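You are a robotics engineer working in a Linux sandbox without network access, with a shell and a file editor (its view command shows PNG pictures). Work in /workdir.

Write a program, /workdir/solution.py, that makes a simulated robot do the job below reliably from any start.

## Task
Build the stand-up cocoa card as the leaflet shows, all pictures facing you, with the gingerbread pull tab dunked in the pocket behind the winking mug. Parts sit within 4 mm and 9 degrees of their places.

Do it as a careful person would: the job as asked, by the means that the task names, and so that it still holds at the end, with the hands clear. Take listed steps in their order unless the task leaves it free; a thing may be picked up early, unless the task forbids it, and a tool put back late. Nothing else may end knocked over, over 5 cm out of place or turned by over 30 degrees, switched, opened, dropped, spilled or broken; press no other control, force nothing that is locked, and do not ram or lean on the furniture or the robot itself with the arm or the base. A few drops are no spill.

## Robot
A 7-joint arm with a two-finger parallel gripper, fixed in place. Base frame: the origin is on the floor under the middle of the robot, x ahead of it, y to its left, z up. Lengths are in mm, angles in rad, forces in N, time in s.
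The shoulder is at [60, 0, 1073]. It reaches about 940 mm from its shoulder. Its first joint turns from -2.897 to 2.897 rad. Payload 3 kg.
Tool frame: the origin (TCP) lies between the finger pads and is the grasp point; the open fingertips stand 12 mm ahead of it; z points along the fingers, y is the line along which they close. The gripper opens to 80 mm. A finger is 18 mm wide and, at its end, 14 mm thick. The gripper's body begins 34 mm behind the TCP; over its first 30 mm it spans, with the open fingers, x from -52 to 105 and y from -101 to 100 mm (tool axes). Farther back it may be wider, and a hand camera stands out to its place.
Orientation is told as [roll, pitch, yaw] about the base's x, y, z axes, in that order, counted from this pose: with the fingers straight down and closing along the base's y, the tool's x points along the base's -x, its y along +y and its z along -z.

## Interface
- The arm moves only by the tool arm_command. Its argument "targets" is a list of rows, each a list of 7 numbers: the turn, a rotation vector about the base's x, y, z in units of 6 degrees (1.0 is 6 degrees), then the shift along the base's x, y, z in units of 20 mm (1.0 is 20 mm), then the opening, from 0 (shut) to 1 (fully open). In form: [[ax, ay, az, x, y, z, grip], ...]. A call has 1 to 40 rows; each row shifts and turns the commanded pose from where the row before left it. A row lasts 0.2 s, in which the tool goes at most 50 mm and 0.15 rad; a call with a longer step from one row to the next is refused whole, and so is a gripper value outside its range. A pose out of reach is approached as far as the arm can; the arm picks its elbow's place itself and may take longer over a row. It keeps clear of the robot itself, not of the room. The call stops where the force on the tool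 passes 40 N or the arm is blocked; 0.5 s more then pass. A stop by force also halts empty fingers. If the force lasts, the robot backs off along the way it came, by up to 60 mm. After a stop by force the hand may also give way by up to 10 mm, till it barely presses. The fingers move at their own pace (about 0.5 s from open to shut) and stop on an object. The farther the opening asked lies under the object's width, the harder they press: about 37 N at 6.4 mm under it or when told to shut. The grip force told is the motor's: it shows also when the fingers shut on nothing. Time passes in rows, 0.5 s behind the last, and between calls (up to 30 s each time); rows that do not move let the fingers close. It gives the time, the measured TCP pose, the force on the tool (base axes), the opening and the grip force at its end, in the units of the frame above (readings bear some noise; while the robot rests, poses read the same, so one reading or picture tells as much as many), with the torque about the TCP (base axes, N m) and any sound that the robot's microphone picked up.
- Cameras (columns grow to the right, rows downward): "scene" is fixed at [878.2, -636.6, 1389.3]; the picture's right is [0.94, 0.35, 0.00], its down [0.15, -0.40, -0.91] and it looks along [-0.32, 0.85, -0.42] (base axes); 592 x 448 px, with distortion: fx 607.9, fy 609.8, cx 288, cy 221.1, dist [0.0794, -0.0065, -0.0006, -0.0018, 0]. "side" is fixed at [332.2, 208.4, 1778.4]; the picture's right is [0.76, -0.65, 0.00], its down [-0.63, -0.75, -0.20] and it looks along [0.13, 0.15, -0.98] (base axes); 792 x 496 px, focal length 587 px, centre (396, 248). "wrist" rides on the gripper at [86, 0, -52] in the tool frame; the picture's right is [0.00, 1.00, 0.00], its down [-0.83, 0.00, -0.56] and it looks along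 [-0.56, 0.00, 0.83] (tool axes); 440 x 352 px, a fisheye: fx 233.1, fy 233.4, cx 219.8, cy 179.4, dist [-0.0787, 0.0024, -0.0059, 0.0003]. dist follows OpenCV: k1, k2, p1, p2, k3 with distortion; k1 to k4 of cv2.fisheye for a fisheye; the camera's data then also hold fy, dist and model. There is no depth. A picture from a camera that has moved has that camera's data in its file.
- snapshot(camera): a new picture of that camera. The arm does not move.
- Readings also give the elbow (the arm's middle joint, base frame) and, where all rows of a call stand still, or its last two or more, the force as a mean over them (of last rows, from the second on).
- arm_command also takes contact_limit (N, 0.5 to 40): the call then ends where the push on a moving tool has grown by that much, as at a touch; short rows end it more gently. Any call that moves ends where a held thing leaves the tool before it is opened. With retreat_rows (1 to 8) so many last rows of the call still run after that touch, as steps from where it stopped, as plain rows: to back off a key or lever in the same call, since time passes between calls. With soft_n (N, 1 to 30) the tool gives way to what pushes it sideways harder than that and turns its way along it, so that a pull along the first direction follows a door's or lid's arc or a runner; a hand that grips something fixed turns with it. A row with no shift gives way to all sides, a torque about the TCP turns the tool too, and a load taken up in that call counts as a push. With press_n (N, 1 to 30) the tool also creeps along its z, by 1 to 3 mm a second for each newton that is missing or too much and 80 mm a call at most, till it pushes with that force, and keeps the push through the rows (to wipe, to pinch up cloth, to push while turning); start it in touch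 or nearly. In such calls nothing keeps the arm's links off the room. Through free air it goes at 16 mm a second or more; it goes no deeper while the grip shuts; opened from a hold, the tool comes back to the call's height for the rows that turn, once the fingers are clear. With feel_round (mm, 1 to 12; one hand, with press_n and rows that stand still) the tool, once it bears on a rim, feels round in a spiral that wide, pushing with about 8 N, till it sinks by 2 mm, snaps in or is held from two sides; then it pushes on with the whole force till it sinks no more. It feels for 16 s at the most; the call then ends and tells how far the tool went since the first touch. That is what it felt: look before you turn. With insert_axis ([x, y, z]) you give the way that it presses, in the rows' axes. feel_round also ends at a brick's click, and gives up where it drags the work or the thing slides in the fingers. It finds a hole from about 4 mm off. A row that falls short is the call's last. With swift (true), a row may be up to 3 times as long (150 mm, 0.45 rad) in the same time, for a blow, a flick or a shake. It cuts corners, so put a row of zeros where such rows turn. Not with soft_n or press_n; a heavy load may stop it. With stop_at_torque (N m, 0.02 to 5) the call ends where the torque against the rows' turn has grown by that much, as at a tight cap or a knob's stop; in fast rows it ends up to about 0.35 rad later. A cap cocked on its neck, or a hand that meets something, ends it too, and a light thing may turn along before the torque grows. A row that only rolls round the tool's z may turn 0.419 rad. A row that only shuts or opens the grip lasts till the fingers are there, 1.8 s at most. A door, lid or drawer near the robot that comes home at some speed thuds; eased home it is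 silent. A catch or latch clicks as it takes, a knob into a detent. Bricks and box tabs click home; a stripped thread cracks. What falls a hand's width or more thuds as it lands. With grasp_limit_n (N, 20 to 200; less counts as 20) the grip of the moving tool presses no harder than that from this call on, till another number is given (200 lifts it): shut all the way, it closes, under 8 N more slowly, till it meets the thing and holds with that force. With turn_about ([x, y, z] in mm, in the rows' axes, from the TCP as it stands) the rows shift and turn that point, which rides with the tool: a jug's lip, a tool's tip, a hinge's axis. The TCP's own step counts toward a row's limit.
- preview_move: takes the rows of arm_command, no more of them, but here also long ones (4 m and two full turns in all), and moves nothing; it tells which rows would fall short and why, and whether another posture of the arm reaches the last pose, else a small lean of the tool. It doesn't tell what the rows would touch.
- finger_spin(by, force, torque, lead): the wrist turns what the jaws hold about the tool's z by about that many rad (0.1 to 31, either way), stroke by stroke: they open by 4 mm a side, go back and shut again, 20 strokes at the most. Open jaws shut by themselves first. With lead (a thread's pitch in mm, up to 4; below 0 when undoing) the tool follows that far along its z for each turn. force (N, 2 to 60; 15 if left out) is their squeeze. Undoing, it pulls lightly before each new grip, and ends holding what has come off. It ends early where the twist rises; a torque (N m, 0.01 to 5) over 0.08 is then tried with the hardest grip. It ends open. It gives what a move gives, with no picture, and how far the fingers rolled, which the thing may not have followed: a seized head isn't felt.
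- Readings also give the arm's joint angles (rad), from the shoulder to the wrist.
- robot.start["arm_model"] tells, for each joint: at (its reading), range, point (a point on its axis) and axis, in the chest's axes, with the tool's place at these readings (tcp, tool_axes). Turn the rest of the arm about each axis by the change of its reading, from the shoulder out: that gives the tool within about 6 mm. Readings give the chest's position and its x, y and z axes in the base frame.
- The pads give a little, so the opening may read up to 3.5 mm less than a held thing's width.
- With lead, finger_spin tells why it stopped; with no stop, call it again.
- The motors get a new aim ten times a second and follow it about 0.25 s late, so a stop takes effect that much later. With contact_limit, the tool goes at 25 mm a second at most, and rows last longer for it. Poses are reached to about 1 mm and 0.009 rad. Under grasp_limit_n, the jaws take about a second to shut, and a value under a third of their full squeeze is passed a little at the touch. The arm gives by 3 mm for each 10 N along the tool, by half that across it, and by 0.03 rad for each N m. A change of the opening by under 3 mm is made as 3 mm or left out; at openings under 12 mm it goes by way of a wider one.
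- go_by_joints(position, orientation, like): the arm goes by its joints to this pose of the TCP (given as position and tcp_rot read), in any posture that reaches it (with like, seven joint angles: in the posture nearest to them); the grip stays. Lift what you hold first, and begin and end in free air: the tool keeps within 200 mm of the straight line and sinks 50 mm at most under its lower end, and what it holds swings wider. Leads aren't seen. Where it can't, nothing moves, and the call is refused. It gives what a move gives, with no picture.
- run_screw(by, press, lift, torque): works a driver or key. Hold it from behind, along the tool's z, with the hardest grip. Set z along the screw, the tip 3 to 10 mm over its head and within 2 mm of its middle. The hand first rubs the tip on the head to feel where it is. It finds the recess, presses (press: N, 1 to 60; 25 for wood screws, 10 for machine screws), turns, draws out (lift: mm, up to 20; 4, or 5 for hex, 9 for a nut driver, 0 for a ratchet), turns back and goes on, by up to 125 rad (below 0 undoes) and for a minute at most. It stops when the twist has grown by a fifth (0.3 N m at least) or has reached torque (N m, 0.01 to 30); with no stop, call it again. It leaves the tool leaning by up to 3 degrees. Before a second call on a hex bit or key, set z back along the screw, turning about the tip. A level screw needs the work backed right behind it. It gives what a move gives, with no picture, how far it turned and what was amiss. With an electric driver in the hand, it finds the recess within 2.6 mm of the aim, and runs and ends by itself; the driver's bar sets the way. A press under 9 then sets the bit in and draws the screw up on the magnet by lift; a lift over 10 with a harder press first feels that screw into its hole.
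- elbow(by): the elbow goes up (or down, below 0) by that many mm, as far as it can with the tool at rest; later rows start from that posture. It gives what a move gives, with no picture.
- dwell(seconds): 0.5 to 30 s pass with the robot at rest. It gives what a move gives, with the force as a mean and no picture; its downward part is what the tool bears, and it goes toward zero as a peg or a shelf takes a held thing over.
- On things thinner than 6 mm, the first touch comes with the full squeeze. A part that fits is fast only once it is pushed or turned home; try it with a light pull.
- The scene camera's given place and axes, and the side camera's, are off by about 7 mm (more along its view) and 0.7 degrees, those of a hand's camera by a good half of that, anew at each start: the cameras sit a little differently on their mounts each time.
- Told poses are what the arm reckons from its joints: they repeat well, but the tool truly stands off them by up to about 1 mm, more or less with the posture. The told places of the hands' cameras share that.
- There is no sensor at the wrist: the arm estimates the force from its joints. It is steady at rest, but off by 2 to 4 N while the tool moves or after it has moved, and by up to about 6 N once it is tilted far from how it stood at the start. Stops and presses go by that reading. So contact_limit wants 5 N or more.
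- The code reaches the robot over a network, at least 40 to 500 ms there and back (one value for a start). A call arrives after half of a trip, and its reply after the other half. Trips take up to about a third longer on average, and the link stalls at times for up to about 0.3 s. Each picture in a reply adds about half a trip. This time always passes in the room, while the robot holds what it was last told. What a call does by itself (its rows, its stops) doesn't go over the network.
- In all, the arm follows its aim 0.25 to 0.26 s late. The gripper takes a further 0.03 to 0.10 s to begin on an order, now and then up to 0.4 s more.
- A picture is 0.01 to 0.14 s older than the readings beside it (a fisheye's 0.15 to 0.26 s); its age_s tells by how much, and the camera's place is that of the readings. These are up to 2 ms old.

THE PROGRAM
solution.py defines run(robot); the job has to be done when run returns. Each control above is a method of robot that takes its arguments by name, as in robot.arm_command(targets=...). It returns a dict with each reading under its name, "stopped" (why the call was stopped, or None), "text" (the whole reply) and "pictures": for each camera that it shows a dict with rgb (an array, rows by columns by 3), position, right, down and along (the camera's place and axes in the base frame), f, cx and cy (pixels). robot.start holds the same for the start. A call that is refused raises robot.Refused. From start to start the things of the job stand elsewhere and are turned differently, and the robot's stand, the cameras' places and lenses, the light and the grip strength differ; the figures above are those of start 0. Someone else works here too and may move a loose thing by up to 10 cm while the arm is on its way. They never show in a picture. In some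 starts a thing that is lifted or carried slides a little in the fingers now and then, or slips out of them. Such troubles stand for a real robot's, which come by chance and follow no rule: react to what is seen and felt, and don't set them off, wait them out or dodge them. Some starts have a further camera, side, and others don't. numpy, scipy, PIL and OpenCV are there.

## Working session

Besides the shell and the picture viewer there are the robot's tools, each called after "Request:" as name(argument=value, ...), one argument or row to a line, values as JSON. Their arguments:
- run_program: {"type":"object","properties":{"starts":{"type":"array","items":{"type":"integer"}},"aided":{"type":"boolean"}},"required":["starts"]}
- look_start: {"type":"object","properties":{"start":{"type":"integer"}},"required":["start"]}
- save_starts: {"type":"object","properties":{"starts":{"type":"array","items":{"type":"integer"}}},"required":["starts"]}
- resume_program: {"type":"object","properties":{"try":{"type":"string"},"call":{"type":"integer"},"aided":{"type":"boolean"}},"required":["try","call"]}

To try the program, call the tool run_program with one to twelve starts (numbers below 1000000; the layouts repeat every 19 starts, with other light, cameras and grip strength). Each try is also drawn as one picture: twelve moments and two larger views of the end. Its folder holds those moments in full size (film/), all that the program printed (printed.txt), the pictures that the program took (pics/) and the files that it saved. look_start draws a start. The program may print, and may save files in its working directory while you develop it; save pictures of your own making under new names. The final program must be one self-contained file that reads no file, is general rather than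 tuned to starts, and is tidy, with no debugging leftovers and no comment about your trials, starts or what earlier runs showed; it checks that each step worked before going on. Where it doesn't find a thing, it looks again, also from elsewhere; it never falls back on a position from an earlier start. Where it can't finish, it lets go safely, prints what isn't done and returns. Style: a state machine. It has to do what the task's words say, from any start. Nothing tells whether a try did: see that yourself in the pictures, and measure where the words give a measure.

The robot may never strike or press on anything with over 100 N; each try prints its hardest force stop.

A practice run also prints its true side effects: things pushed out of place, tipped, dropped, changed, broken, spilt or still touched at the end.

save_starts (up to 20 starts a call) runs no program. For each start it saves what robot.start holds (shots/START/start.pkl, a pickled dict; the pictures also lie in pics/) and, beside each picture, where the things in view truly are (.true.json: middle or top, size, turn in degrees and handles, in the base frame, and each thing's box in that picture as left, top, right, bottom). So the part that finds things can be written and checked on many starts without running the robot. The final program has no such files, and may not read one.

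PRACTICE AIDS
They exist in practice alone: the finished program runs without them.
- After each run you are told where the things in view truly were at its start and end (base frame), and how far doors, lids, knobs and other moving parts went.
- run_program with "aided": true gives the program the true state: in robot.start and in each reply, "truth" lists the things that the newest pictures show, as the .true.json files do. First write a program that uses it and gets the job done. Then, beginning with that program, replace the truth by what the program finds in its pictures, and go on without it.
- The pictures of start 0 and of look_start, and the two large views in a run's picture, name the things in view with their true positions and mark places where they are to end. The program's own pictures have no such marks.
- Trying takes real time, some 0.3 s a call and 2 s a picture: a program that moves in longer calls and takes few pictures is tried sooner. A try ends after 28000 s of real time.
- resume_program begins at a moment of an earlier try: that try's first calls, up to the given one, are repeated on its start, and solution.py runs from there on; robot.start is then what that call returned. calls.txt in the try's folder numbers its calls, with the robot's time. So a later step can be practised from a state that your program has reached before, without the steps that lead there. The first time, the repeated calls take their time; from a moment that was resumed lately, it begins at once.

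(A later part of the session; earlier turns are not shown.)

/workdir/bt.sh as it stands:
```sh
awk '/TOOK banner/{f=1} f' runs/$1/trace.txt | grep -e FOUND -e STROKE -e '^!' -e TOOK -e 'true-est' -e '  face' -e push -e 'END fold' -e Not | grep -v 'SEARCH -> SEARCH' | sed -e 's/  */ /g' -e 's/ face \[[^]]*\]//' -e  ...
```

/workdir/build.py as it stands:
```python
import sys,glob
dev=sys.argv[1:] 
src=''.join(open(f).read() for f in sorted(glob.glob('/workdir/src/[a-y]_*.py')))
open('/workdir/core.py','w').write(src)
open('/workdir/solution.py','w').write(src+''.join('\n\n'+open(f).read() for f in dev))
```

```bash
cd /workdir && for s in 8 16 13; do echo == $s; ./bt.sh 044_start$s 200 | grep -v -e 'STROKE push' -e 'stand true' -e ' face [a-z]* [a-z]' -e 'push left -' | awk '/FOUND #[0-9]* -/{n++; if(n>1) next} {print}' | head -30; done
```

```text
== 8
TOOK banner [-0.4 0. 18.7] tilt 0 0.0 0.0 w 6.5 24.6
! #249 banner CARRY -> SEARCH [ 249. -146. 87.]
FOUND #258 2.88 [ 251. -116. 3.] up [ 0.09 -1. 0.04] [-2. 0.8 -0.8] yaw 5 tilt 90
STROKE press at [ 299. -110. 18.] by [-251. 0. 0.] twist 0 yaw -90 lean 0
FOUND #278 2.68 [ 8. -112. 3.] up [ 0.07 -1. 0. ] [-1. 1.4 -0.5] yaw 4 tilt 90
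STROKE press at [ 56. -100. 20.] by [ -8. -46. 0.] twist 0 yaw -90 lean 15
FOUND #295 2.72 [ -4. -156. 3.] up [ 0.06 -1. -0.01] [ 0.6 2.4 -0.5] yaw 3 tilt 90
! stopped #303  passed its limit at 53 N (the readings are from af
STROKE press at [ -4. -156. 18.] by [ 4. -2. 0.] twist -128 yaw -87 lean 0
FOUND #313 2.71 [ -1. -159. 3.] up [-0.12 -0.99 -0.02] [-1.1 2.6 -0.6] yaw -7 tilt 90
STROKE press at [ -1. -159. 18.] by [1. 1. 0.] twist -118 yaw -97 lean 0
FOUND #331 2.48 [ 25. -156. 4.] up [-0.88 -0.46 0.1 ] [ 3.5 0.2 -1.3] yaw -62 tilt 90
STROKE press at [ 25. -156. 19.] by [-25. -2. 0.] twist -63 yaw -152 lean 0
FOUND #351 2.46 [ 4. -160. 4.] up [-0.85 0.51 0.08] [ 2.9 -1.5 -1.1] yaw -121 tilt 90
! stopped #358  passed its limit at 40 N (the readings are from af
STROKE press at [ 4. -160. 18.] by [-4. 2. 0.] twist -71 yaw -31 lean 0
FOUND #368 3.02 [ -0. -159. 4.] up [-0.52 0.84 0.11] [ 0.4 -1.1 -1.5] yaw -148 tilt 90
! stopped #376  changed by as much as was asked; the commanded pos
STROKE press at [ -0. -159. 19.] by [0. 1. 0.] twist -38 yaw -58 lean 0
FOUND #386 3.03 [ -1. -157. 4.] up [-0.5 0.85 0.12] [ 0.4 -1. -1.5] yaw -150 tilt 90
! stopped #395  changed by as much as was asked; the commanded pos
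STROKE press at [ -1. -157. 19.] by [ 1. -1. 0.] twist -37 yaw -59 lean 0
FOUND #405 3.03 [ -1. -160. 4.] up [-0.35 0.93 0.13] [ 1.1 -0.6 -1.6] yaw -160 tilt 90
STROKE press at [ -1. -160. 19.] by [1. 2. 0.] twist -25 yaw -70 lean 0
FOUND #425 3.09 [ 0. -153. 4.] up [-0.19 0.98 0.09] [ 2. -0.2 -1.2] yaw -170 tilt 90
! #453 banner ROLL -> TAKE [ 0. -230. 28.]
! #466 banner TAKE -> SEARCH [ 0. -202. 34.]
FOUND #475 -0.48 [ 2. -210. -1.] up [-0. -0.41 0.91] [ 0.7 1. -7.2] yaw -180 tilt 90
FOUND #491 0.22 [ 6. -208. -1.] up [0.01 0.2 0.98] [-3.4 -1.6 -7.9] yaw -180 tilt 90
! #552 banner SEARCH -> GIVE_UP [-239. 2. 104.]
== 16
TOOK banner [-0.1 0. 19.6] tilt 0 0.0 0.0 w 6.7 20.2
! #231 banner CARRY -> SEARCH [ 72. -157. 89.]
FOUND #240 2.55 [ 133. -169. 4.] up [0.09 0.99 0.12] [-1.4 -1. -1.4] yaw -5 tilt 90
FOUND #248 2.55 [ 133. -169. 4.] up [0.08 0.99 0.13] [ 2.3 -0.3 -1.5] yaw -5 tilt 90
STROKE press at [ 181. -172. 21.] by [-133. 0. 0.] twist 0 yaw -90 lean 24
FOUND #265 2.87 [ 1. -173. 4.] up [0.07 0.99 0.13] [-0.8 -0.3 -1.6] yaw -4 tilt 90
! #305 banner ROLL -> TAKE [ 1. -229. 21.]
TOOK banner [ 0.5 0. 24.4] tilt 0 10.0 0.0 w 6.3 20.1
! #322 banner CARRY -> SEARCH [ 41. -146. 95.]
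FOUND #331 2.75 [ 96. -153. 4.] up [0. 0.99 0.12] [-0.7 -1. -1.4] yaw 0 tilt 90
FOUND #340 2.82 [ 96. -153. 4.] up [0. 0.99 0.12] [ 3.1 -0. -1.4] yaw 0 tilt 90
STROKE press at [ 135. -161. 20.] by [-96. -5. 0.] twist 0 yaw -90 lean -15
FOUND #358 2.87 [ 2. -159. 4.] up [-0. 0.99 0.14] [ 2.6 0. -1.6] yaw 0 tilt 90
! #405 banner ROLL -> TAKE [ 2. -214. 22.]
TOOK banner [ 0.1 0. 24.5] tilt 0 10.0 0.0 w 6.3 19.7
 HELD true-est [2.6 0.4 1.1] yaw 0 tilt 1
 push left 12.2 STOP at [ -0.1 -11.9]
 face banner [-0.8 -0.08] 0.97
 face backdrop [0. 0.42] 0.79
 face banner [-0.31 1.03] 0.96
END folded greeting [-52.3 42.4 126. ] 0.0 0 [116. 136.]
== 13
TOOK banner [-0.1 0. 19.8] tilt 0 0.0 0.0 w 6.5 20.0
! #243 banner CARRY -> SEARCH [ 250. -117. 90.]
FOUND #251 2.94 [250. -41. 5.] up [0. 0.98 0.18] [-1.2 -0.2 -2. ] yaw 0 tilt 90
FOUND #259 3.04 [250. -41. 4.] up [0.01 0.99 0.11] [ 2.6 -0.5 -1.5] yaw 0 tilt 90
STROKE press at [293. -44. 20.] by [-78. 0. 0.] twist 0 yaw 0 lean 0
FOUND #278 2.69 [178. -42. 5.] up [-0.01 0.99 0.16] [-1.2 -0.6 -2. ] yaw 0 tilt 90
STROKE press at [221. -38. 20.] by [-13. -23. 0.] twist 0 yaw -90 lean 0
FOUND #302 2.71 [180. -49. 5.] up [0.08 0.98 0.16] [ 1. -0.6 -2.3] yaw -5 tilt 90
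STROKE press at [222. -50. 20.] by [ -6. -11. 0.] twist 0 yaw -90 lean 0
FOUND #321 2.76 [179. -52. 4.] up [0.13 0.99 0.08] [ 1.9 -0.6 -1.8] yaw -8 tilt 90
STROKE press at [228. -61. 22.] by [-6. -4. 0.] twist 0 yaw -90 lean -15
FOUND #339 2.74 [180. -53. 5.] up [0.14 0.98 0.1 ] [ 1.1 -0.1 -1.9] yaw -9 tilt 90
STROKE press at [216. -61. 22.] by [-6. -4. 0.] twist 0 yaw -90 lean -15
FOUND #356 2.74 [179. -53. 4.] up [0.15 0.99 0.09] [-2.7 -0.6 -1.8] yaw -9 tilt 90
STROKE press at [216. -61. 22.] by [-6. -4. 0.] twist 0 yaw -90 lean -15
FOUND #375 2.70 [179. -54. 5.] up [0.16 0.98 0.13] [-1.6 -0.5 -2.2] yaw -10 tilt 90
STROKE press at [209. -67. 23.] by [-6. 0. 0.] twist 0 yaw -90 lean -15
FOUND #392 2.71 [179. -54. 4.] up [0.16 0.98 0.11] [ 1.6 -0.7 -1.8] yaw -10 tilt 90
STROKE press at [222. -63. 22.] by [-6. 0. 0.] twist 0 yaw -90 lean -15
FOUND #409 2.77 [180. -53. 4.] up [0.16 0.98 0.11] [-2.2 -0.1 -1.7] yaw -10 tilt 90
STROKE press at [222. -62. 22.] by [-6. 0. 0.] twist 0 yaw -90 lean -15
FOUND #428 2.70 [180. -53. 4.] up [0.16 0.98 0.09] [-2.1 -0.3 -1.6] yaw -10 tilt 90
STROKE press at [222. -62. 22.] by [-6. 0. 0.] twist 0 yaw -90 lean -15
FOUND #448 2.70 [179. -52. 5.] up [0.17 0.98 0.09] [-1.5 -0.3 -2. ] yaw -10 tilt 90
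STROKE press at [216. -61. 22.] by [-6. -4. 0.] twist 0 yaw -90 lean -15
FOUND #469 2.75 [179. -53. 4.] up [0.16 0.98 0.08] [-2.5 -0.6 -1.6] yaw -10 tilt 90
STROKE press at [222. -63. 22.] by [-6. 0. 0.] twist 0 yaw -90 lean -15
FOUND #486 2.73 [179. -53. 4.] up [0.16 0.98 0.12] [ 1.6 -1.1 -1.8] yaw -10 tilt 90
STROKE press at [222. -63. 22.] by [-6. 0. 0.] twist 0 yaw -90 lean -15
FOUND #505 2.71 [179. -52. 4.] up [0.17 0.98 0.11] [-1.8 -0.7 -1.7] yaw -10 tilt 90
```

```bash
cd /workdir && cp -r src bak/src_044 && python3 build.py && python3 -c "import solution" && wc -l solution.py && grep -c print solution.py && python3 -m pyflakes solution.py 2>&1 | head; awk 'length>120' solution.py | wc -l; cat ends.py
```

```text
2015 solution.py
9
python3.13: No module named pyflakes
3
import sys,re,glob,numpy as np
np.set_printoptions(precision=1,suppress=True,linewidth=200)
D={}
for f in sys.argv[1:]:
    for l in open(f+'/trace.txt'):
        m=re.match(r'END (.{16}) \[(.*?)\] (\S+) (\S+)',l)
        if m:
            p=np.array(m[2].split(),float);n=m[1]
            if abs(p[0])<110 and abs(p[1])<60 and int(m[4])<10:
                if 'cane' in n: n+='L' if p[0]<0 else 'R'
                D.setdefault(n,[]).append([*p,int(m[4])])
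for n,v in D.items():
    v=np.array(v);print('%-18s'%n,len(v),'u %.1f'%v[:,0].mean(),v[:,0],'v',v[:,1],'tilt',v[:,3].astype(int))
```

Request:
run_program(
  starts=[100,101,102,103,104,105,106,107,108,109],
)

```text
start 100: the program ran to its end; ended at 809 s after 493 calls; force stops 0; side effects: none; picture: runs/045_start100/film.png
truly, at the start (base frame, mm): gingerbread man cutout middle [622.0, 170.0, 764.0], turned -45.0 degrees; tree biscuit cutout middle [595.0, 289.0, 767.0], turned -45.0 degrees; gingerbread girl cutout middle [548.0, 244.0, 766.0], turned -45.0 degrees; candy cane cutout middle [702.0, 182.0, 773.0], turned -45.0 degrees; snowflake cup cutout middle [275.0, 517.0, 770.0], turned -45.0 degrees; marshmallow cup cutout middle [183.0, 609.0, 770.0], turned -45.0 degrees; candy cane cutout middle [583.0, 209.0, 773.0], turned -45.0 degrees; cream topped mug cutout middle [340.0, 565.0, 777.0], turned -45.0 degrees; dotted mug cutout middle [234.0, 671.0, 773.0], turned -45.0 degrees; winking mug cutout middle [292.0, 619.0, 773.0], turned -45.0 degrees; speech bubble cutout middle [668.0, 216.0, 784.0], turned -45.0 degrees; gingerbread pull tab middle [629.0, 252.0, 784.0], turned -45.0 degrees; snowflake backdrop middle [362.0, 687.0, 795.0], turned -45.0 degrees; folded greeting banner middle [704.0, 308.0, 773.0], turned -45.0 degrees; green project board middle [495.0, 453.0, 755.0], turned -45.0 degrees; stepped card base middle [523.0, 481.0, 762.0], turned -45.0 degrees
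truly, at the end (base frame, mm): gingerbread man cutout middle [444.0, 504.0, 765.0], turned -44.0 degrees; tree biscuit cutout middle [494.0, 456.0, 768.0], turned -45.0 degrees; gingerbread girl cutout middle [544.0, 406.0, 767.0], turned -45.0 degrees; candy cane cutout middle [584.0, 404.0, 788.0], turned -45.0 degrees; snowflake cup cutout middle [480.0, 507.0, 785.0], turned -45.0 degrees; marshmallow cup cutout middle [529.0, 459.0, 785.0], turned -45.0 degrees; candy cane cutout middle [444.0, 543.0, 788.0], turned -45.0 degrees; cream topped mug cutout middle [475.0, 550.0, 806.0], turned -45.0 degrees; dotted mug cutout middle [523.0, 503.0, 802.0], turned -45.0 degrees; winking mug cutout middle [574.0, 458.0, 802.0], turned -45.0 degrees; speech bubble cutout middle [600.0, 422.0, 813.0], turned -45.0 degrees; gingerbread pull tab middle [579.0, 458.0, 829.0], turned -45.0 degrees; snowflake backdrop middle [552.0, 511.0, 824.0], turned -45.0 degrees; folded greeting banner middle [516.0, 548.0, 867.0], turned -45.0 degrees; green project board middle [495.0, 452.0, 755.0], turned -45.0 degrees; stepped card base middle [523.0, 481.0, 762.0], turned -45.0 degrees

start 101: the program ran to its end; ended at 810 s after 550 calls; force stops 0; side effects: none; picture: runs/045_start101/film.png
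truly, at the start (base frame, mm): gingerbread man cutout middle [658.0, 134.0, 764.0], turned -45.0 degrees; tree biscuit cutout middle [630.0, 254.0, 767.0], turned -45.0 degrees; gingerbread girl cutout middle [583.0, 209.0, 766.0], turned -45.0 degrees; candy cane cutout middle [737.0, 147.0, 773.0], turned -45.0 degrees; snowflake cup cutout middle [311.0, 481.0, 770.0], turned -45.0 degrees; marshmallow cup cutout middle [219.0, 573.0, 770.0], turned -45.0 degrees; candy cane cutout middle [618.0, 174.0, 773.0], turned -45.0 degrees; cream topped mug cutout middle [376.0, 529.0, 777.0], turned -45.0 degrees; dotted mug cutout middle [270.0, 636.0, 773.0], turned -45.0 degrees; winking mug cutout middle [327.0, 584.0, 773.0], turned -45.0 degrees; speech bubble cutout middle [704.0, 180.0, 784.0], turned -45.0 degrees; gingerbread pull tab middle [665.0, 216.0, 784.0], turned -45.0 degrees; snowflake backdrop middle [397.0, 652.0, 795.0], turned -45.0 degrees; folded greeting banner middle [739.0, 272.0, 773.0], turned -45.0 degrees
truly, at the end (base frame, mm): gingerbread man cutout middle [480.0, 467.0, 765.0], turned -45.0 degrees; tree biscuit cutout middle [529.0, 418.0, 768.0], turned -45.0 degrees; gingerbread girl cutout middle [579.0, 368.0, 767.0], turned -45.0 degrees; candy cane cutout middle [619.0, 367.0, 788.0], turned -45.0 degrees; snowflake cup cutout middle [516.0, 470.0, 785.0], turned -45.0 degrees; marshmallow cup cutout middle [564.0, 422.0, 785.0], turned -45.0 degrees; candy cane cutout middle [480.0, 506.0, 788.0], turned -45.0 degrees; cream topped mug cutout middle [510.0, 514.0, 806.0], turned -45.0 degrees; dotted mug cutout middle [558.0, 466.0, 802.0], turned -45.0 degrees; winking mug cutout middle [609.0, 421.0, 802.0], turned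 -45.0 degrees; speech bubble cutout middle [638.0, 386.0, 813.0], turned -45.0 degrees; gingerbread pull tab middle [613.0, 421.0, 829.0], turned -45.0 degrees; snowflake backdrop middle [588.0, 474.0, 824.0], turned -45.0 degrees; folded greeting banner middle [552.0, 510.0, 867.0], turned -45.0 degrees; green project board middle [530.0, 417.0, 755.0], turned -45.0 degrees; stepped card base middle [558.0, 444.0, 762.0], turned -45.0 degrees

start 102: the program ran to its end; ended at 711 s after 500 calls; force stops 0; side effects: none; picture: runs/045_start102/film.png
truly, at the start (base frame, mm): gingerbread man cutout middle [728.0, 134.0, 764.0], turned -45.0 degrees; tree biscuit cutout middle [701.0, 254.0, 767.0], turned -45.0 degrees; gingerbread girl cutout middle [654.0, 209.0, 766.0], turned -45.0 degrees; candy cane cutout middle [808.0, 147.0, 773.0], turned -45.0 degrees; snowflake cup cutout middle [382.0, 481.0, 770.0], turned -45.0 degrees; marshmallow cup cutout middle [289.0, 573.0, 770.0], turned -45.0 degrees; candy cane cutout middle [689.0, 174.0, 773.0], turned -45.0 degrees; cream topped mug cutout middle [447.0, 529.0, 777.0], turned -45.0 degrees; dotted mug cutout middle [340.0, 636.0, 773.0], turned -45.0 degrees; winking mug cutout middle [398.0, 584.0, 773.0], turned -45.0 degrees; speech bubble cutout middle [774.0, 180.0, 784.0], turned -45.0 degrees; gingerbread pull tab middle [735.0, 216.0, 784.0], turned -45.0 degrees; snowflake backdrop middle [468.0, 652.0, 795.0], turned -45.0 degrees; folded greeting banner middle [810.0, 272.0, 773.0], turned -45.0 degrees
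truly, at the end (base frame, mm): gingerbread man cutout middle [551.0, 469.0, 765.0], turned -45.0 degrees; tree biscuit cutout middle [600.0, 420.0, 768.0], turned -45.0 degrees; gingerbread girl cutout middle [650.0, 370.0, 767.0], turned -45.0 degrees; candy cane cutout middle [689.0, 369.0, 788.0], turned -45.0 degrees; snowflake cup cutout middle [587.0, 471.0, 785.0], turned -45.0 degrees; marshmallow cup cutout middle [634.0, 424.0, 785.0], turned -45.0 degrees; candy cane cutout middle [550.0, 508.0, 788.0], turned -45.0 degrees; cream topped mug cutout middle [581.0, 515.0, 806.0], turned -45.0 degrees; dotted mug cutout middle [629.0, 467.0, 802.0], turned -45.0 degrees; winking mug cutout middle [680.0, 423.0, 802.0], turned -45.0 degrees; speech bubble cutout middle [709.0, 388.0, 813.0], turned -45.0 degrees; gingerbread pull tab middle [684.0, 422.0, 829.0], turned -45.0 degrees; snowflake backdrop middle [658.0, 476.0, 824.0], turned -45.0 degrees; folded greeting banner middle [623.0, 512.0, 867.0], turned -45.0 degrees; green project board middle [601.0, 417.0, 755.0], turned -45.0 degrees; stepped card base middle [629.0, 445.0, 762.0], turned -45.0 degrees
Not done: the banner (it wasn't seen to sit at its place).

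start 103: the program ran to its end; ended at 860 s after 466 calls; force stops 0; side effects: none; picture: runs/045_start103/film.png
truly, at the start (base frame, mm): gingerbread man cutout middle [658.0, 64.0, 764.0], turned -45.0 degrees; tree biscuit cutout middle [630.0, 183.0, 767.0], turned -45.0 degrees; gingerbread girl cutout middle [583.0, 138.0, 766.0], turned -45.0 degrees; candy cane cutout middle [737.0, 76.0, 773.0], turned -45.0 degrees; snowflake cup cutout middle [311.0, 410.0, 770.0], turned -45.0 degrees; marshmallow cup cutout middle [219.0, 503.0, 770.0], turned -45.0 degrees; candy cane cutout middle [618.0, 103.0, 773.0], turned -45.0 degrees; cream topped mug cutout middle [376.0, 459.0, 777.0], turned -45.0 degrees; dotted mug cutout middle [270.0, 565.0, 773.0], turned -45.0 degrees; winking mug cutout middle [327.0, 513.0, 773.0], turned -45.0 degrees; speech bubble cutout middle [704.0, 110.0, 784.0], turned -45.0 degrees; gingerbread pull tab middle [665.0, 146.0, 784.0], turned -45.0 degrees; snowflake backdrop middle [397.0, 581.0, 795.0], turned -45.0 degrees; folded greeting banner middle [739.0, 202.0, 773.0], turned -45.0 degrees; stepped card base middle [559.0, 375.0, 762.0], turned -45.0 degrees; green project board middle [530.0, 346.0, 755.0], turned -45.0 degrees
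truly, at the end (base frame, mm): gingerbread man cutout middle [480.0, 397.0, 765.0], turned -45.0 degrees; tree biscuit cutout middle [529.0, 349.0, 768.0], turned -45.0 degrees; gingerbread girl cutout middle [579.0, 299.0, 767.0], turned -45.0 degrees; candy cane cutout middle [480.0, 436.0, 788.0], turned -45.0 degrees; snowflake cup cutout middle [516.0, 401.0, 785.0], turned -45.0 degrees; marshmallow cup cutout middle [564.0, 352.0, 785.0], turned -45.0 degrees; candy cane cutout middle [619.0, 297.0, 788.0], turned -45.0 degrees; cream topped mug cutout middle [510.0, 444.0, 806.0], turned -45.0 degrees; dotted mug cutout middle [558.0, 396.0, 802.0], turned -45.0 degrees; winking mug cutout middle [610.0, 351.0, 802.0], turned -45.0 degrees; speech bubble cutout middle [638.0, 317.0, 813.0], turned -45.0 degrees; gingerbread pull tab middle [614.0, 351.0, 829.0], turned -45.0 degrees; snowflake backdrop middle [588.0, 404.0, 824.0], turned -45.0 degrees; folded greeting banner middle [553.0, 440.0, 867.0], turned -45.0 degrees; green project board middle [530.0, 346.0, 755.0], turned -45.0 degrees; stepped card base middle [558.0, 374.0, 762.0], turned -45.0 degrees

start 104: the program ran to its end; ended at 934 s after 588 calls; force stops 0; side effects: none; picture: runs/045_start104/film.png
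truly, at the start (base frame, mm): gingerbread man cutout middle [658.0, 205.0, 764.0], turned -45.0 degrees; tree biscuit cutout middle [630.0, 324.0, 767.0], turned -45.0 degrees; gingerbread girl cutout middle [583.0, 279.0, 766.0], turned -45.0 degrees; candy cane cutout middle [737.0, 218.0, 773.0], turned -45.0 degrees; snowflake cup cutout middle [311.0, 552.0, 770.0], turned -45.0 degrees; marshmallow cup cutout middle [219.0, 644.0, 770.0], turned -45.0 degrees; candy cane cutout middle [618.0, 244.0, 773.0], turned -45.0 degrees; cream topped mug cutout middle [376.0, 600.0, 777.0], turned -45.0 degrees; dotted mug cutout middle [270.0, 706.0, 773.0], turned -45.0 degrees; winking mug cutout middle [327.0, 655.0, 773.0], turned -45.0 degrees; speech bubble cutout middle [704.0, 251.0, 784.0], turned -45.0 degrees; gingerbread pull tab middle [665.0, 287.0, 784.0], turned -45.0 degrees; snowflake backdrop middle [397.0, 723.0, 795.0], turned -45.0 degrees; folded greeting banner middle [739.0, 343.0, 773.0], turned -45.0 degrees
truly, at the end (base frame, mm): gingerbread man cutout middle [482.0, 541.0, 765.0], turned -45.0 degrees; tree biscuit cutout middle [532.0, 491.0, 768.0], turned -45.0 degrees; gingerbread girl cutout middle [582.0, 441.0, 767.0], turned -45.0 degrees; candy cane cutout middle [482.0, 580.0, 788.0], turned -45.0 degrees; snowflake cup cutout middle [519.0, 543.0, 785.0], turned -45.0 degrees; marshmallow cup cutout middle [567.0, 495.0, 785.0], turned -45.0 degrees; candy cane cutout middle [623.0, 442.0, 788.0], turned -45.0 degrees; cream topped mug cutout middle [513.0, 587.0, 806.0], turned -45.0 degrees; dotted mug cutout middle [561.0, 539.0, 802.0], turned -45.0 degrees; winking mug cutout middle [611.0, 494.0, 802.0], turned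 -45.0 degrees; speech bubble cutout middle [643.0, 462.0, 813.0], turned -45.0 degrees; gingerbread pull tab middle [617.0, 493.0, 829.0], turned -45.0 degrees; snowflake backdrop middle [591.0, 547.0, 824.0], turned -45.0 degrees; folded greeting banner middle [553.0, 583.0, 867.0], turned -45.0 degrees; green project board middle [531.0, 488.0, 755.0], turned -45.0 degrees; stepped card base middle [560.0, 517.0, 762.0], turned -45.0 degrees

start 105: the program ran to its end; ended at 784 s after 493 calls; force stops 0; side effects: none; picture: runs/045_start105/film.png
truly, at the start (base frame, mm): gingerbread man cutout middle [622.0, 99.0, 764.0], turned -45.0 degrees; tree biscuit cutout middle [595.0, 218.0, 767.0], turned -45.0 degrees; gingerbread girl cutout middle [548.0, 173.0, 766.0], turned -45.0 degrees; candy cane cutout middle [702.0, 111.0, 773.0], turned -45.0 degrees; snowflake cup cutout middle [275.0, 446.0, 770.0], turned -45.0 degrees; marshmallow cup cutout middle [183.0, 538.0, 770.0], turned -45.0 degrees; candy cane cutout middle [583.0, 138.0, 773.0], turned -45.0 degrees; cream topped mug cutout middle [340.0, 494.0, 777.0], turned -45.0 degrees; dotted mug cutout middle [234.0, 600.0, 773.0], turned -45.0 degrees; winking mug cutout middle [292.0, 549.0, 773.0], turned -45.0 degrees; speech bubble cutout middle [668.0, 145.0, 784.0], turned -45.0 degrees; gingerbread pull tab middle [629.0, 181.0, 784.0], turned -45.0 degrees; snowflake backdrop middle [362.0, 617.0, 795.0], turned -45.0 degrees; folded greeting banner middle [704.0, 237.0, 773.0], turned -45.0 degrees; green project board middle [495.0, 382.0, 755.0], turned -45.0 degrees; stepped card base middle [523.0, 410.0, 762.0], turned -45.0 degrees
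truly, at the end (base frame, mm): gingerbread man cutout middle [446.0, 436.0, 765.0], turned -44.0 degrees; tree biscuit cutout middle [495.0, 387.0, 768.0], turned -45.0 degrees; gingerbread girl cutout middle [545.0, 337.0, 767.0], turned -45.0 degrees; candy cane cutout middle [445.0, 475.0, 788.0], turned -45.0 degrees; snowflake cup cutout middle [482.0, 438.0, 785.0], turned -45.0 degrees; marshmallow cup cutout middle [529.0, 391.0, 785.0], turned -45.0 degrees; candy cane cutout middle [585.0, 336.0, 788.0], turned -45.0 degrees; cream topped mug cutout middle [478.0, 484.0, 806.0], turned -45.0 degrees; dotted mug cutout middle [523.0, 435.0, 802.0], turned -45.0 degrees; winking mug cutout middle [575.0, 389.0, 802.0], turned -45.0 degrees; speech bubble cutout middle [604.0, 355.0, 813.0], turned -45.0 degrees; gingerbread pull tab middle [579.0, 389.0, 829.0], turned -45.0 degrees; snowflake backdrop middle [553.0, 443.0, 824.0], turned -45.0 degrees; folded greeting banner middle [517.0, 478.0, 867.0], turned -45.0 degrees; green project board middle [495.0, 382.0, 755.0], turned -45.0 degrees; stepped card base middle [524.0, 412.0, 762.0], turned -45.0 degrees

start 106: the program ran to its end; ended at 737 s after 480 calls; force stops 1, the hardest at 41 N; side effects: none; picture: runs/045_start106/film.png
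truly, at the start (base frame, mm): gingerbread man cutout middle [658.0, -7.0, 764.0], turned -45.0 degrees; tree biscuit cutout middle [630.0, 112.0, 767.0], turned -45.0 degrees; gingerbread girl cutout middle [583.0, 67.0, 766.0], turned -45.0 degrees; candy cane cutout middle [737.0, 5.0, 773.0], turned -45.0 degrees; snowflake cup cutout middle [311.0, 340.0, 770.0], turned -45.0 degrees; marshmallow cup cutout middle [219.0, 432.0, 770.0], turned -45.0 degrees; candy cane cutout middle [618.0, 32.0, 773.0], turned -45.0 degrees; cream topped mug cutout middle [376.0, 388.0, 777.0], turned -45.0 degrees; dotted mug cutout middle [270.0, 494.0, 773.0], turned -45.0 degrees; winking mug cutout middle [327.0, 443.0, 773.0], turned -45.0 degrees; speech bubble cutout middle [704.0, 39.0, 784.0], turned -45.0 degrees; gingerbread pull tab middle [665.0, 75.0, 784.0], turned -45.0 degrees; snowflake backdrop middle [397.0, 511.0, 795.0], turned -45.0 degrees; folded greeting banner middle [739.0, 131.0, 773.0], turned -45.0 degrees
truly, at the end (base frame, mm): gingerbread man cutout middle [480.0, 328.0, 765.0], turned -44.0 degrees; tree biscuit cutout middle [530.0, 279.0, 768.0], turned -45.0 degrees; gingerbread girl cutout middle [580.0, 229.0, 767.0], turned -45.0 degrees; candy cane cutout middle [481.0, 366.0, 788.0], turned -45.0 degrees; snowflake cup cutout middle [517.0, 330.0, 785.0], turned -45.0 degrees; marshmallow cup cutout middle [565.0, 282.0, 785.0], turned -45.0 degrees; candy cane cutout middle [621.0, 229.0, 788.0], turned -45.0 degrees; cream topped mug cutout middle [511.0, 374.0, 806.0], turned -45.0 degrees; dotted mug cutout middle [558.0, 326.0, 802.0], turned -45.0 degrees; winking mug cutout middle [610.0, 281.0, 802.0], turned -45.0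 degrees; speech bubble cutout middle [639.0, 246.0, 813.0], turned -45.0 degrees; gingerbread pull tab middle [614.0, 281.0, 829.0], turned -45.0 degrees; snowflake backdrop middle [589.0, 334.0, 824.0], turned -45.0 degrees; folded greeting banner middle [552.0, 371.0, 867.0], turned -45.0 degrees; green project board middle [530.0, 276.0, 755.0], turned -45.0 degrees; stepped card base middle [559.0, 303.0, 762.0], turned -45.0 degrees

start 107: the program ran to its end; ended at 752 s after 474 calls; force stops 0; side effects: none; picture: runs/045_start107/film.png
truly, at the start (base frame, mm): gingerbread man cutout middle [622.0, 99.0, 764.0], turned -45.0 degrees; tree biscuit cutout middle [595.0, 218.0, 767.0], turned -45.0 degrees; gingerbread girl cutout middle [548.0, 173.0, 766.0], turned -45.0 degrees; candy cane cutout middle [702.0, 111.0, 773.0], turned -45.0 degrees; snowflake cup cutout middle [275.0, 446.0, 770.0], turned -45.0 degrees; marshmallow cup cutout middle [183.0, 538.0, 770.0], turned -45.0 degrees; candy cane cutout middle [583.0, 138.0, 773.0], turned -45.0 degrees; cream topped mug cutout middle [340.0, 494.0, 777.0], turned -45.0 degrees; dotted mug cutout middle [234.0, 600.0, 773.0], turned -45.0 degrees; winking mug cutout middle [292.0, 549.0, 773.0], turned -45.0 degrees; speech bubble cutout middle [668.0, 145.0, 784.0], turned -45.0 degrees; gingerbread pull tab middle [629.0, 181.0, 784.0], turned -45.0 degrees; snowflake backdrop middle [362.0, 617.0, 795.0], turned -45.0 degrees; folded greeting banner middle [704.0, 237.0, 773.0], turned -45.0 degrees; green project board middle [495.0, 382.0, 755.0], turned -45.0 degrees; stepped card base middle [523.0, 410.0, 762.0], turned -45.0 degrees
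truly, at the end (base frame, mm): gingerbread man cutout middle [445.0, 434.0, 765.0], turned -45.0 degrees; tree biscuit cutout middle [495.0, 385.0, 768.0], turned -45.0 degrees; gingerbread girl cutout middle [545.0, 336.0, 767.0], turned -45.0 degrees; candy cane cutout middle [445.0, 473.0, 788.0], turned -44.0 degrees; snowflake cup cutout middle [481.0, 437.0, 785.0], turned -44.0 degrees; marshmallow cup cutout middle [529.0, 390.0, 785.0], turned -45.0 degrees; candy cane cutout middle [585.0, 334.0, 788.0], turned -45.0 degrees; cream topped mug cutout middle [475.0, 481.0, 806.0], turned -45.0 degrees; dotted mug cutout middle [523.0, 434.0, 802.0], turned -45.0 degrees; winking mug cutout middle [574.0, 389.0, 802.0], turned -45.0 degrees; speech bubble cutout middle [604.0, 354.0, 813.0], turned -45.0 degrees; gingerbread pull tab middle [579.0, 388.0, 829.0], turned -45.0 degrees; snowflake backdrop middle [552.0, 441.0, 824.0], turned -45.0 degrees; folded greeting banner middle [516.0, 476.0, 867.0], turned -45.0 degrees; green project board middle [495.0, 382.0, 755.0], turned -45.0 degrees; stepped card base middle [523.0, 411.0, 762.0], turned -45.0 degrees

start 108: the program ran to its end; ended at 833 s after 486 calls; force stops 0; side effects: none; picture: runs/045_start108/film.png
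truly, at the start (base frame, mm): gingerbread man cutout middle [693.0, -42.0, 764.0], turned -45.0 degrees; tree biscuit cutout middle [666.0, 77.0, 767.0], turned -45.0 degrees; gingerbread girl cutout middle [619.0, 32.0, 766.0], turned -45.0 degrees; candy cane cutout middle [772.0, -30.0, 773.0], turned -45.0 degrees; snowflake cup cutout middle [346.0, 304.0, 770.0], turned -45.0 degrees; marshmallow cup cutout middle [254.0, 396.0, 770.0], turned -45.0 degrees; candy cane cutout middle [654.0, -3.0, 773.0], turned -45.0 degrees; cream topped mug cutout middle [411.0, 352.0, 777.0], turned -45.0 degrees; dotted mug cutout middle [305.0, 459.0, 773.0], turned -45.0 degrees; winking mug cutout middle [362.0, 407.0, 773.0], turned -45.0 degrees; speech bubble cutout middle [739.0, 4.0, 784.0], turned -45.0 degrees; gingerbread pull tab middle [700.0, 40.0, 784.0], turned -45.0 degrees; snowflake backdrop middle [433.0, 475.0, 795.0], turned -45.0 degrees; folded greeting banner middle [774.0, 95.0, 773.0], turned -45.0 degrees; green project board middle [566.0, 240.0, 755.0], turned -45.0 degrees
truly, at the end (base frame, mm): gingerbread man cutout middle [516.0, 293.0, 765.0], turned -45.0 degrees; tree biscuit cutout middle [565.0, 243.0, 768.0], turned -45.0 degrees; gingerbread girl cutout middle [614.0, 193.0, 767.0], turned -46.0 degrees; candy cane cutout middle [516.0, 332.0, 788.0], turned -45.0 degrees; snowflake cup cutout middle [552.0, 295.0, 785.0], turned -45.0 degrees; marshmallow cup cutout middle [599.0, 248.0, 785.0], turned -45.0 degrees; candy cane cutout middle [652.0, 190.0, 788.0], turned -45.0 degrees; cream topped mug cutout middle [547.0, 339.0, 806.0], turned -45.0 degrees; dotted mug cutout middle [594.0, 291.0, 802.0], turned -45.0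 degrees; winking mug cutout middle [645.0, 245.0, 802.0], turned -45.0 degrees; speech bubble cutout middle [674.0, 210.0, 813.0], turned -45.0 degrees; gingerbread pull tab middle [650.0, 245.0, 829.0], turned -45.0 degrees; snowflake backdrop middle [624.0, 298.0, 824.0], turned -45.0 degrees; folded greeting banner middle [588.0, 335.0, 867.0], turned -45.0 degrees; green project board middle [566.0, 240.0, 755.0], turned -45.0 degrees; stepped card base middle [594.0, 269.0, 762.0], turned -45.0 degrees

start 109: the program ran to its end; ended at 835 s after 494 calls; force stops 0; side effects: none; picture: runs/045_start109/film.png
truly, at the start (base frame, mm): gingerbread man cutout middle [658.0, 64.0, 764.0], turned -45.0 degrees; tree biscuit cutout middle [630.0, 183.0, 767.0], turned -45.0 degrees; gingerbread girl cutout middle [583.0, 138.0, 766.0], turned -45.0 degrees; candy cane cutout middle [737.0, 76.0, 773.0], turned -45.0 degrees; snowflake cup cutout middle [311.0, 410.0, 770.0], turned -45.0 degrees; marshmallow cup cutout middle [219.0, 503.0, 770.0], turned -45.0 degrees; candy cane cutout middle [618.0, 103.0, 773.0], turned -45.0 degrees; cream topped mug cutout middle [376.0, 459.0, 777.0], turned -45.0 degrees; dotted mug cutout middle [270.0, 565.0, 773.0], turned -45.0 degrees; winking mug cutout middle [327.0, 513.0, 773.0], turned -45.0 degrees; speech bubble cutout middle [704.0, 110.0, 784.0], turned -45.0 degrees; gingerbread pull tab middle [665.0, 146.0, 784.0], turned -45.0 degrees; snowflake backdrop middle [397.0, 581.0, 795.0], turned -45.0 degrees; folded greeting banner middle [739.0, 202.0, 773.0], turned -45.0 degrees; green project board middle [530.0, 346.0, 755.0], turned -45.0 degrees; stepped card base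 middle [559.0, 375.0, 762.0], turned -45.0 degrees
truly, at the end (base frame, mm): gingerbread man cutout middle [481.0, 398.0, 765.0], turned -45.0 degrees; tree biscuit cutout middle [529.0, 349.0, 768.0], turned -45.0 degrees; gingerbread girl cutout middle [580.0, 299.0, 767.0], turned -45.0 degrees; candy cane cutout middle [480.0, 437.0, 788.0], turned -45.0 degrees; snowflake cup cutout middle [516.0, 401.0, 785.0], turned -45.0 degrees; marshmallow cup cutout middle [565.0, 353.0, 785.0], turned -45.0 degrees; candy cane cutout middle [620.0, 297.0, 788.0], turned -45.0 degrees; cream topped mug cutout middle [511.0, 444.0, 806.0], turned -45.0 degrees; dotted mug cutout middle [558.0, 397.0, 802.0], turned -45.0 degrees; winking mug cutout middle [610.0, 352.0, 802.0], turned -45.0 degrees; speech bubble cutout middle [638.0, 317.0, 813.0], turned -45.0 degrees; gingerbread pull tab middle [614.0, 351.0, 829.0], turned -45.0 degrees; snowflake backdrop middle [589.0, 404.0, 824.0], turned -45.0 degrees; folded greeting banner middle [552.0, 442.0, 867.0], turned -45.0 degrees; green project board middle [530.0, 347.0, 755.0], turned -45.0 degrees; stepped card base middle [558.0, 374.0, 762.0], turned -45.0 degrees
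```

```bash
cd /workdir && ls runs | tail -15 && ls runs/045_start102 && cat runs/045_start102/printed.txt | tail -40 && wc -l src/*.py
```

```text
043_start16
043_start8
044_start13
044_start16
044_start8
045_start100
045_start101
045_start102
045_start103
045_start104
045_start105
045_start106
045_start107
045_start108
045_start109
calls.txt
film
film.png
pics
printed.txt
solution.py
Not done: the banner (it wasn't seen to sit at its place).
    18 src/a_head.py
   205 src/b_kit.py
   128 src/c_geom.py
   303 src/d_view.py
   130 src/e_parts.py
   177 src/e_stray.py
    55 src/f_arm.py
   303 src/g_plan.py
   696 src/h_job.py
  2015 total
```

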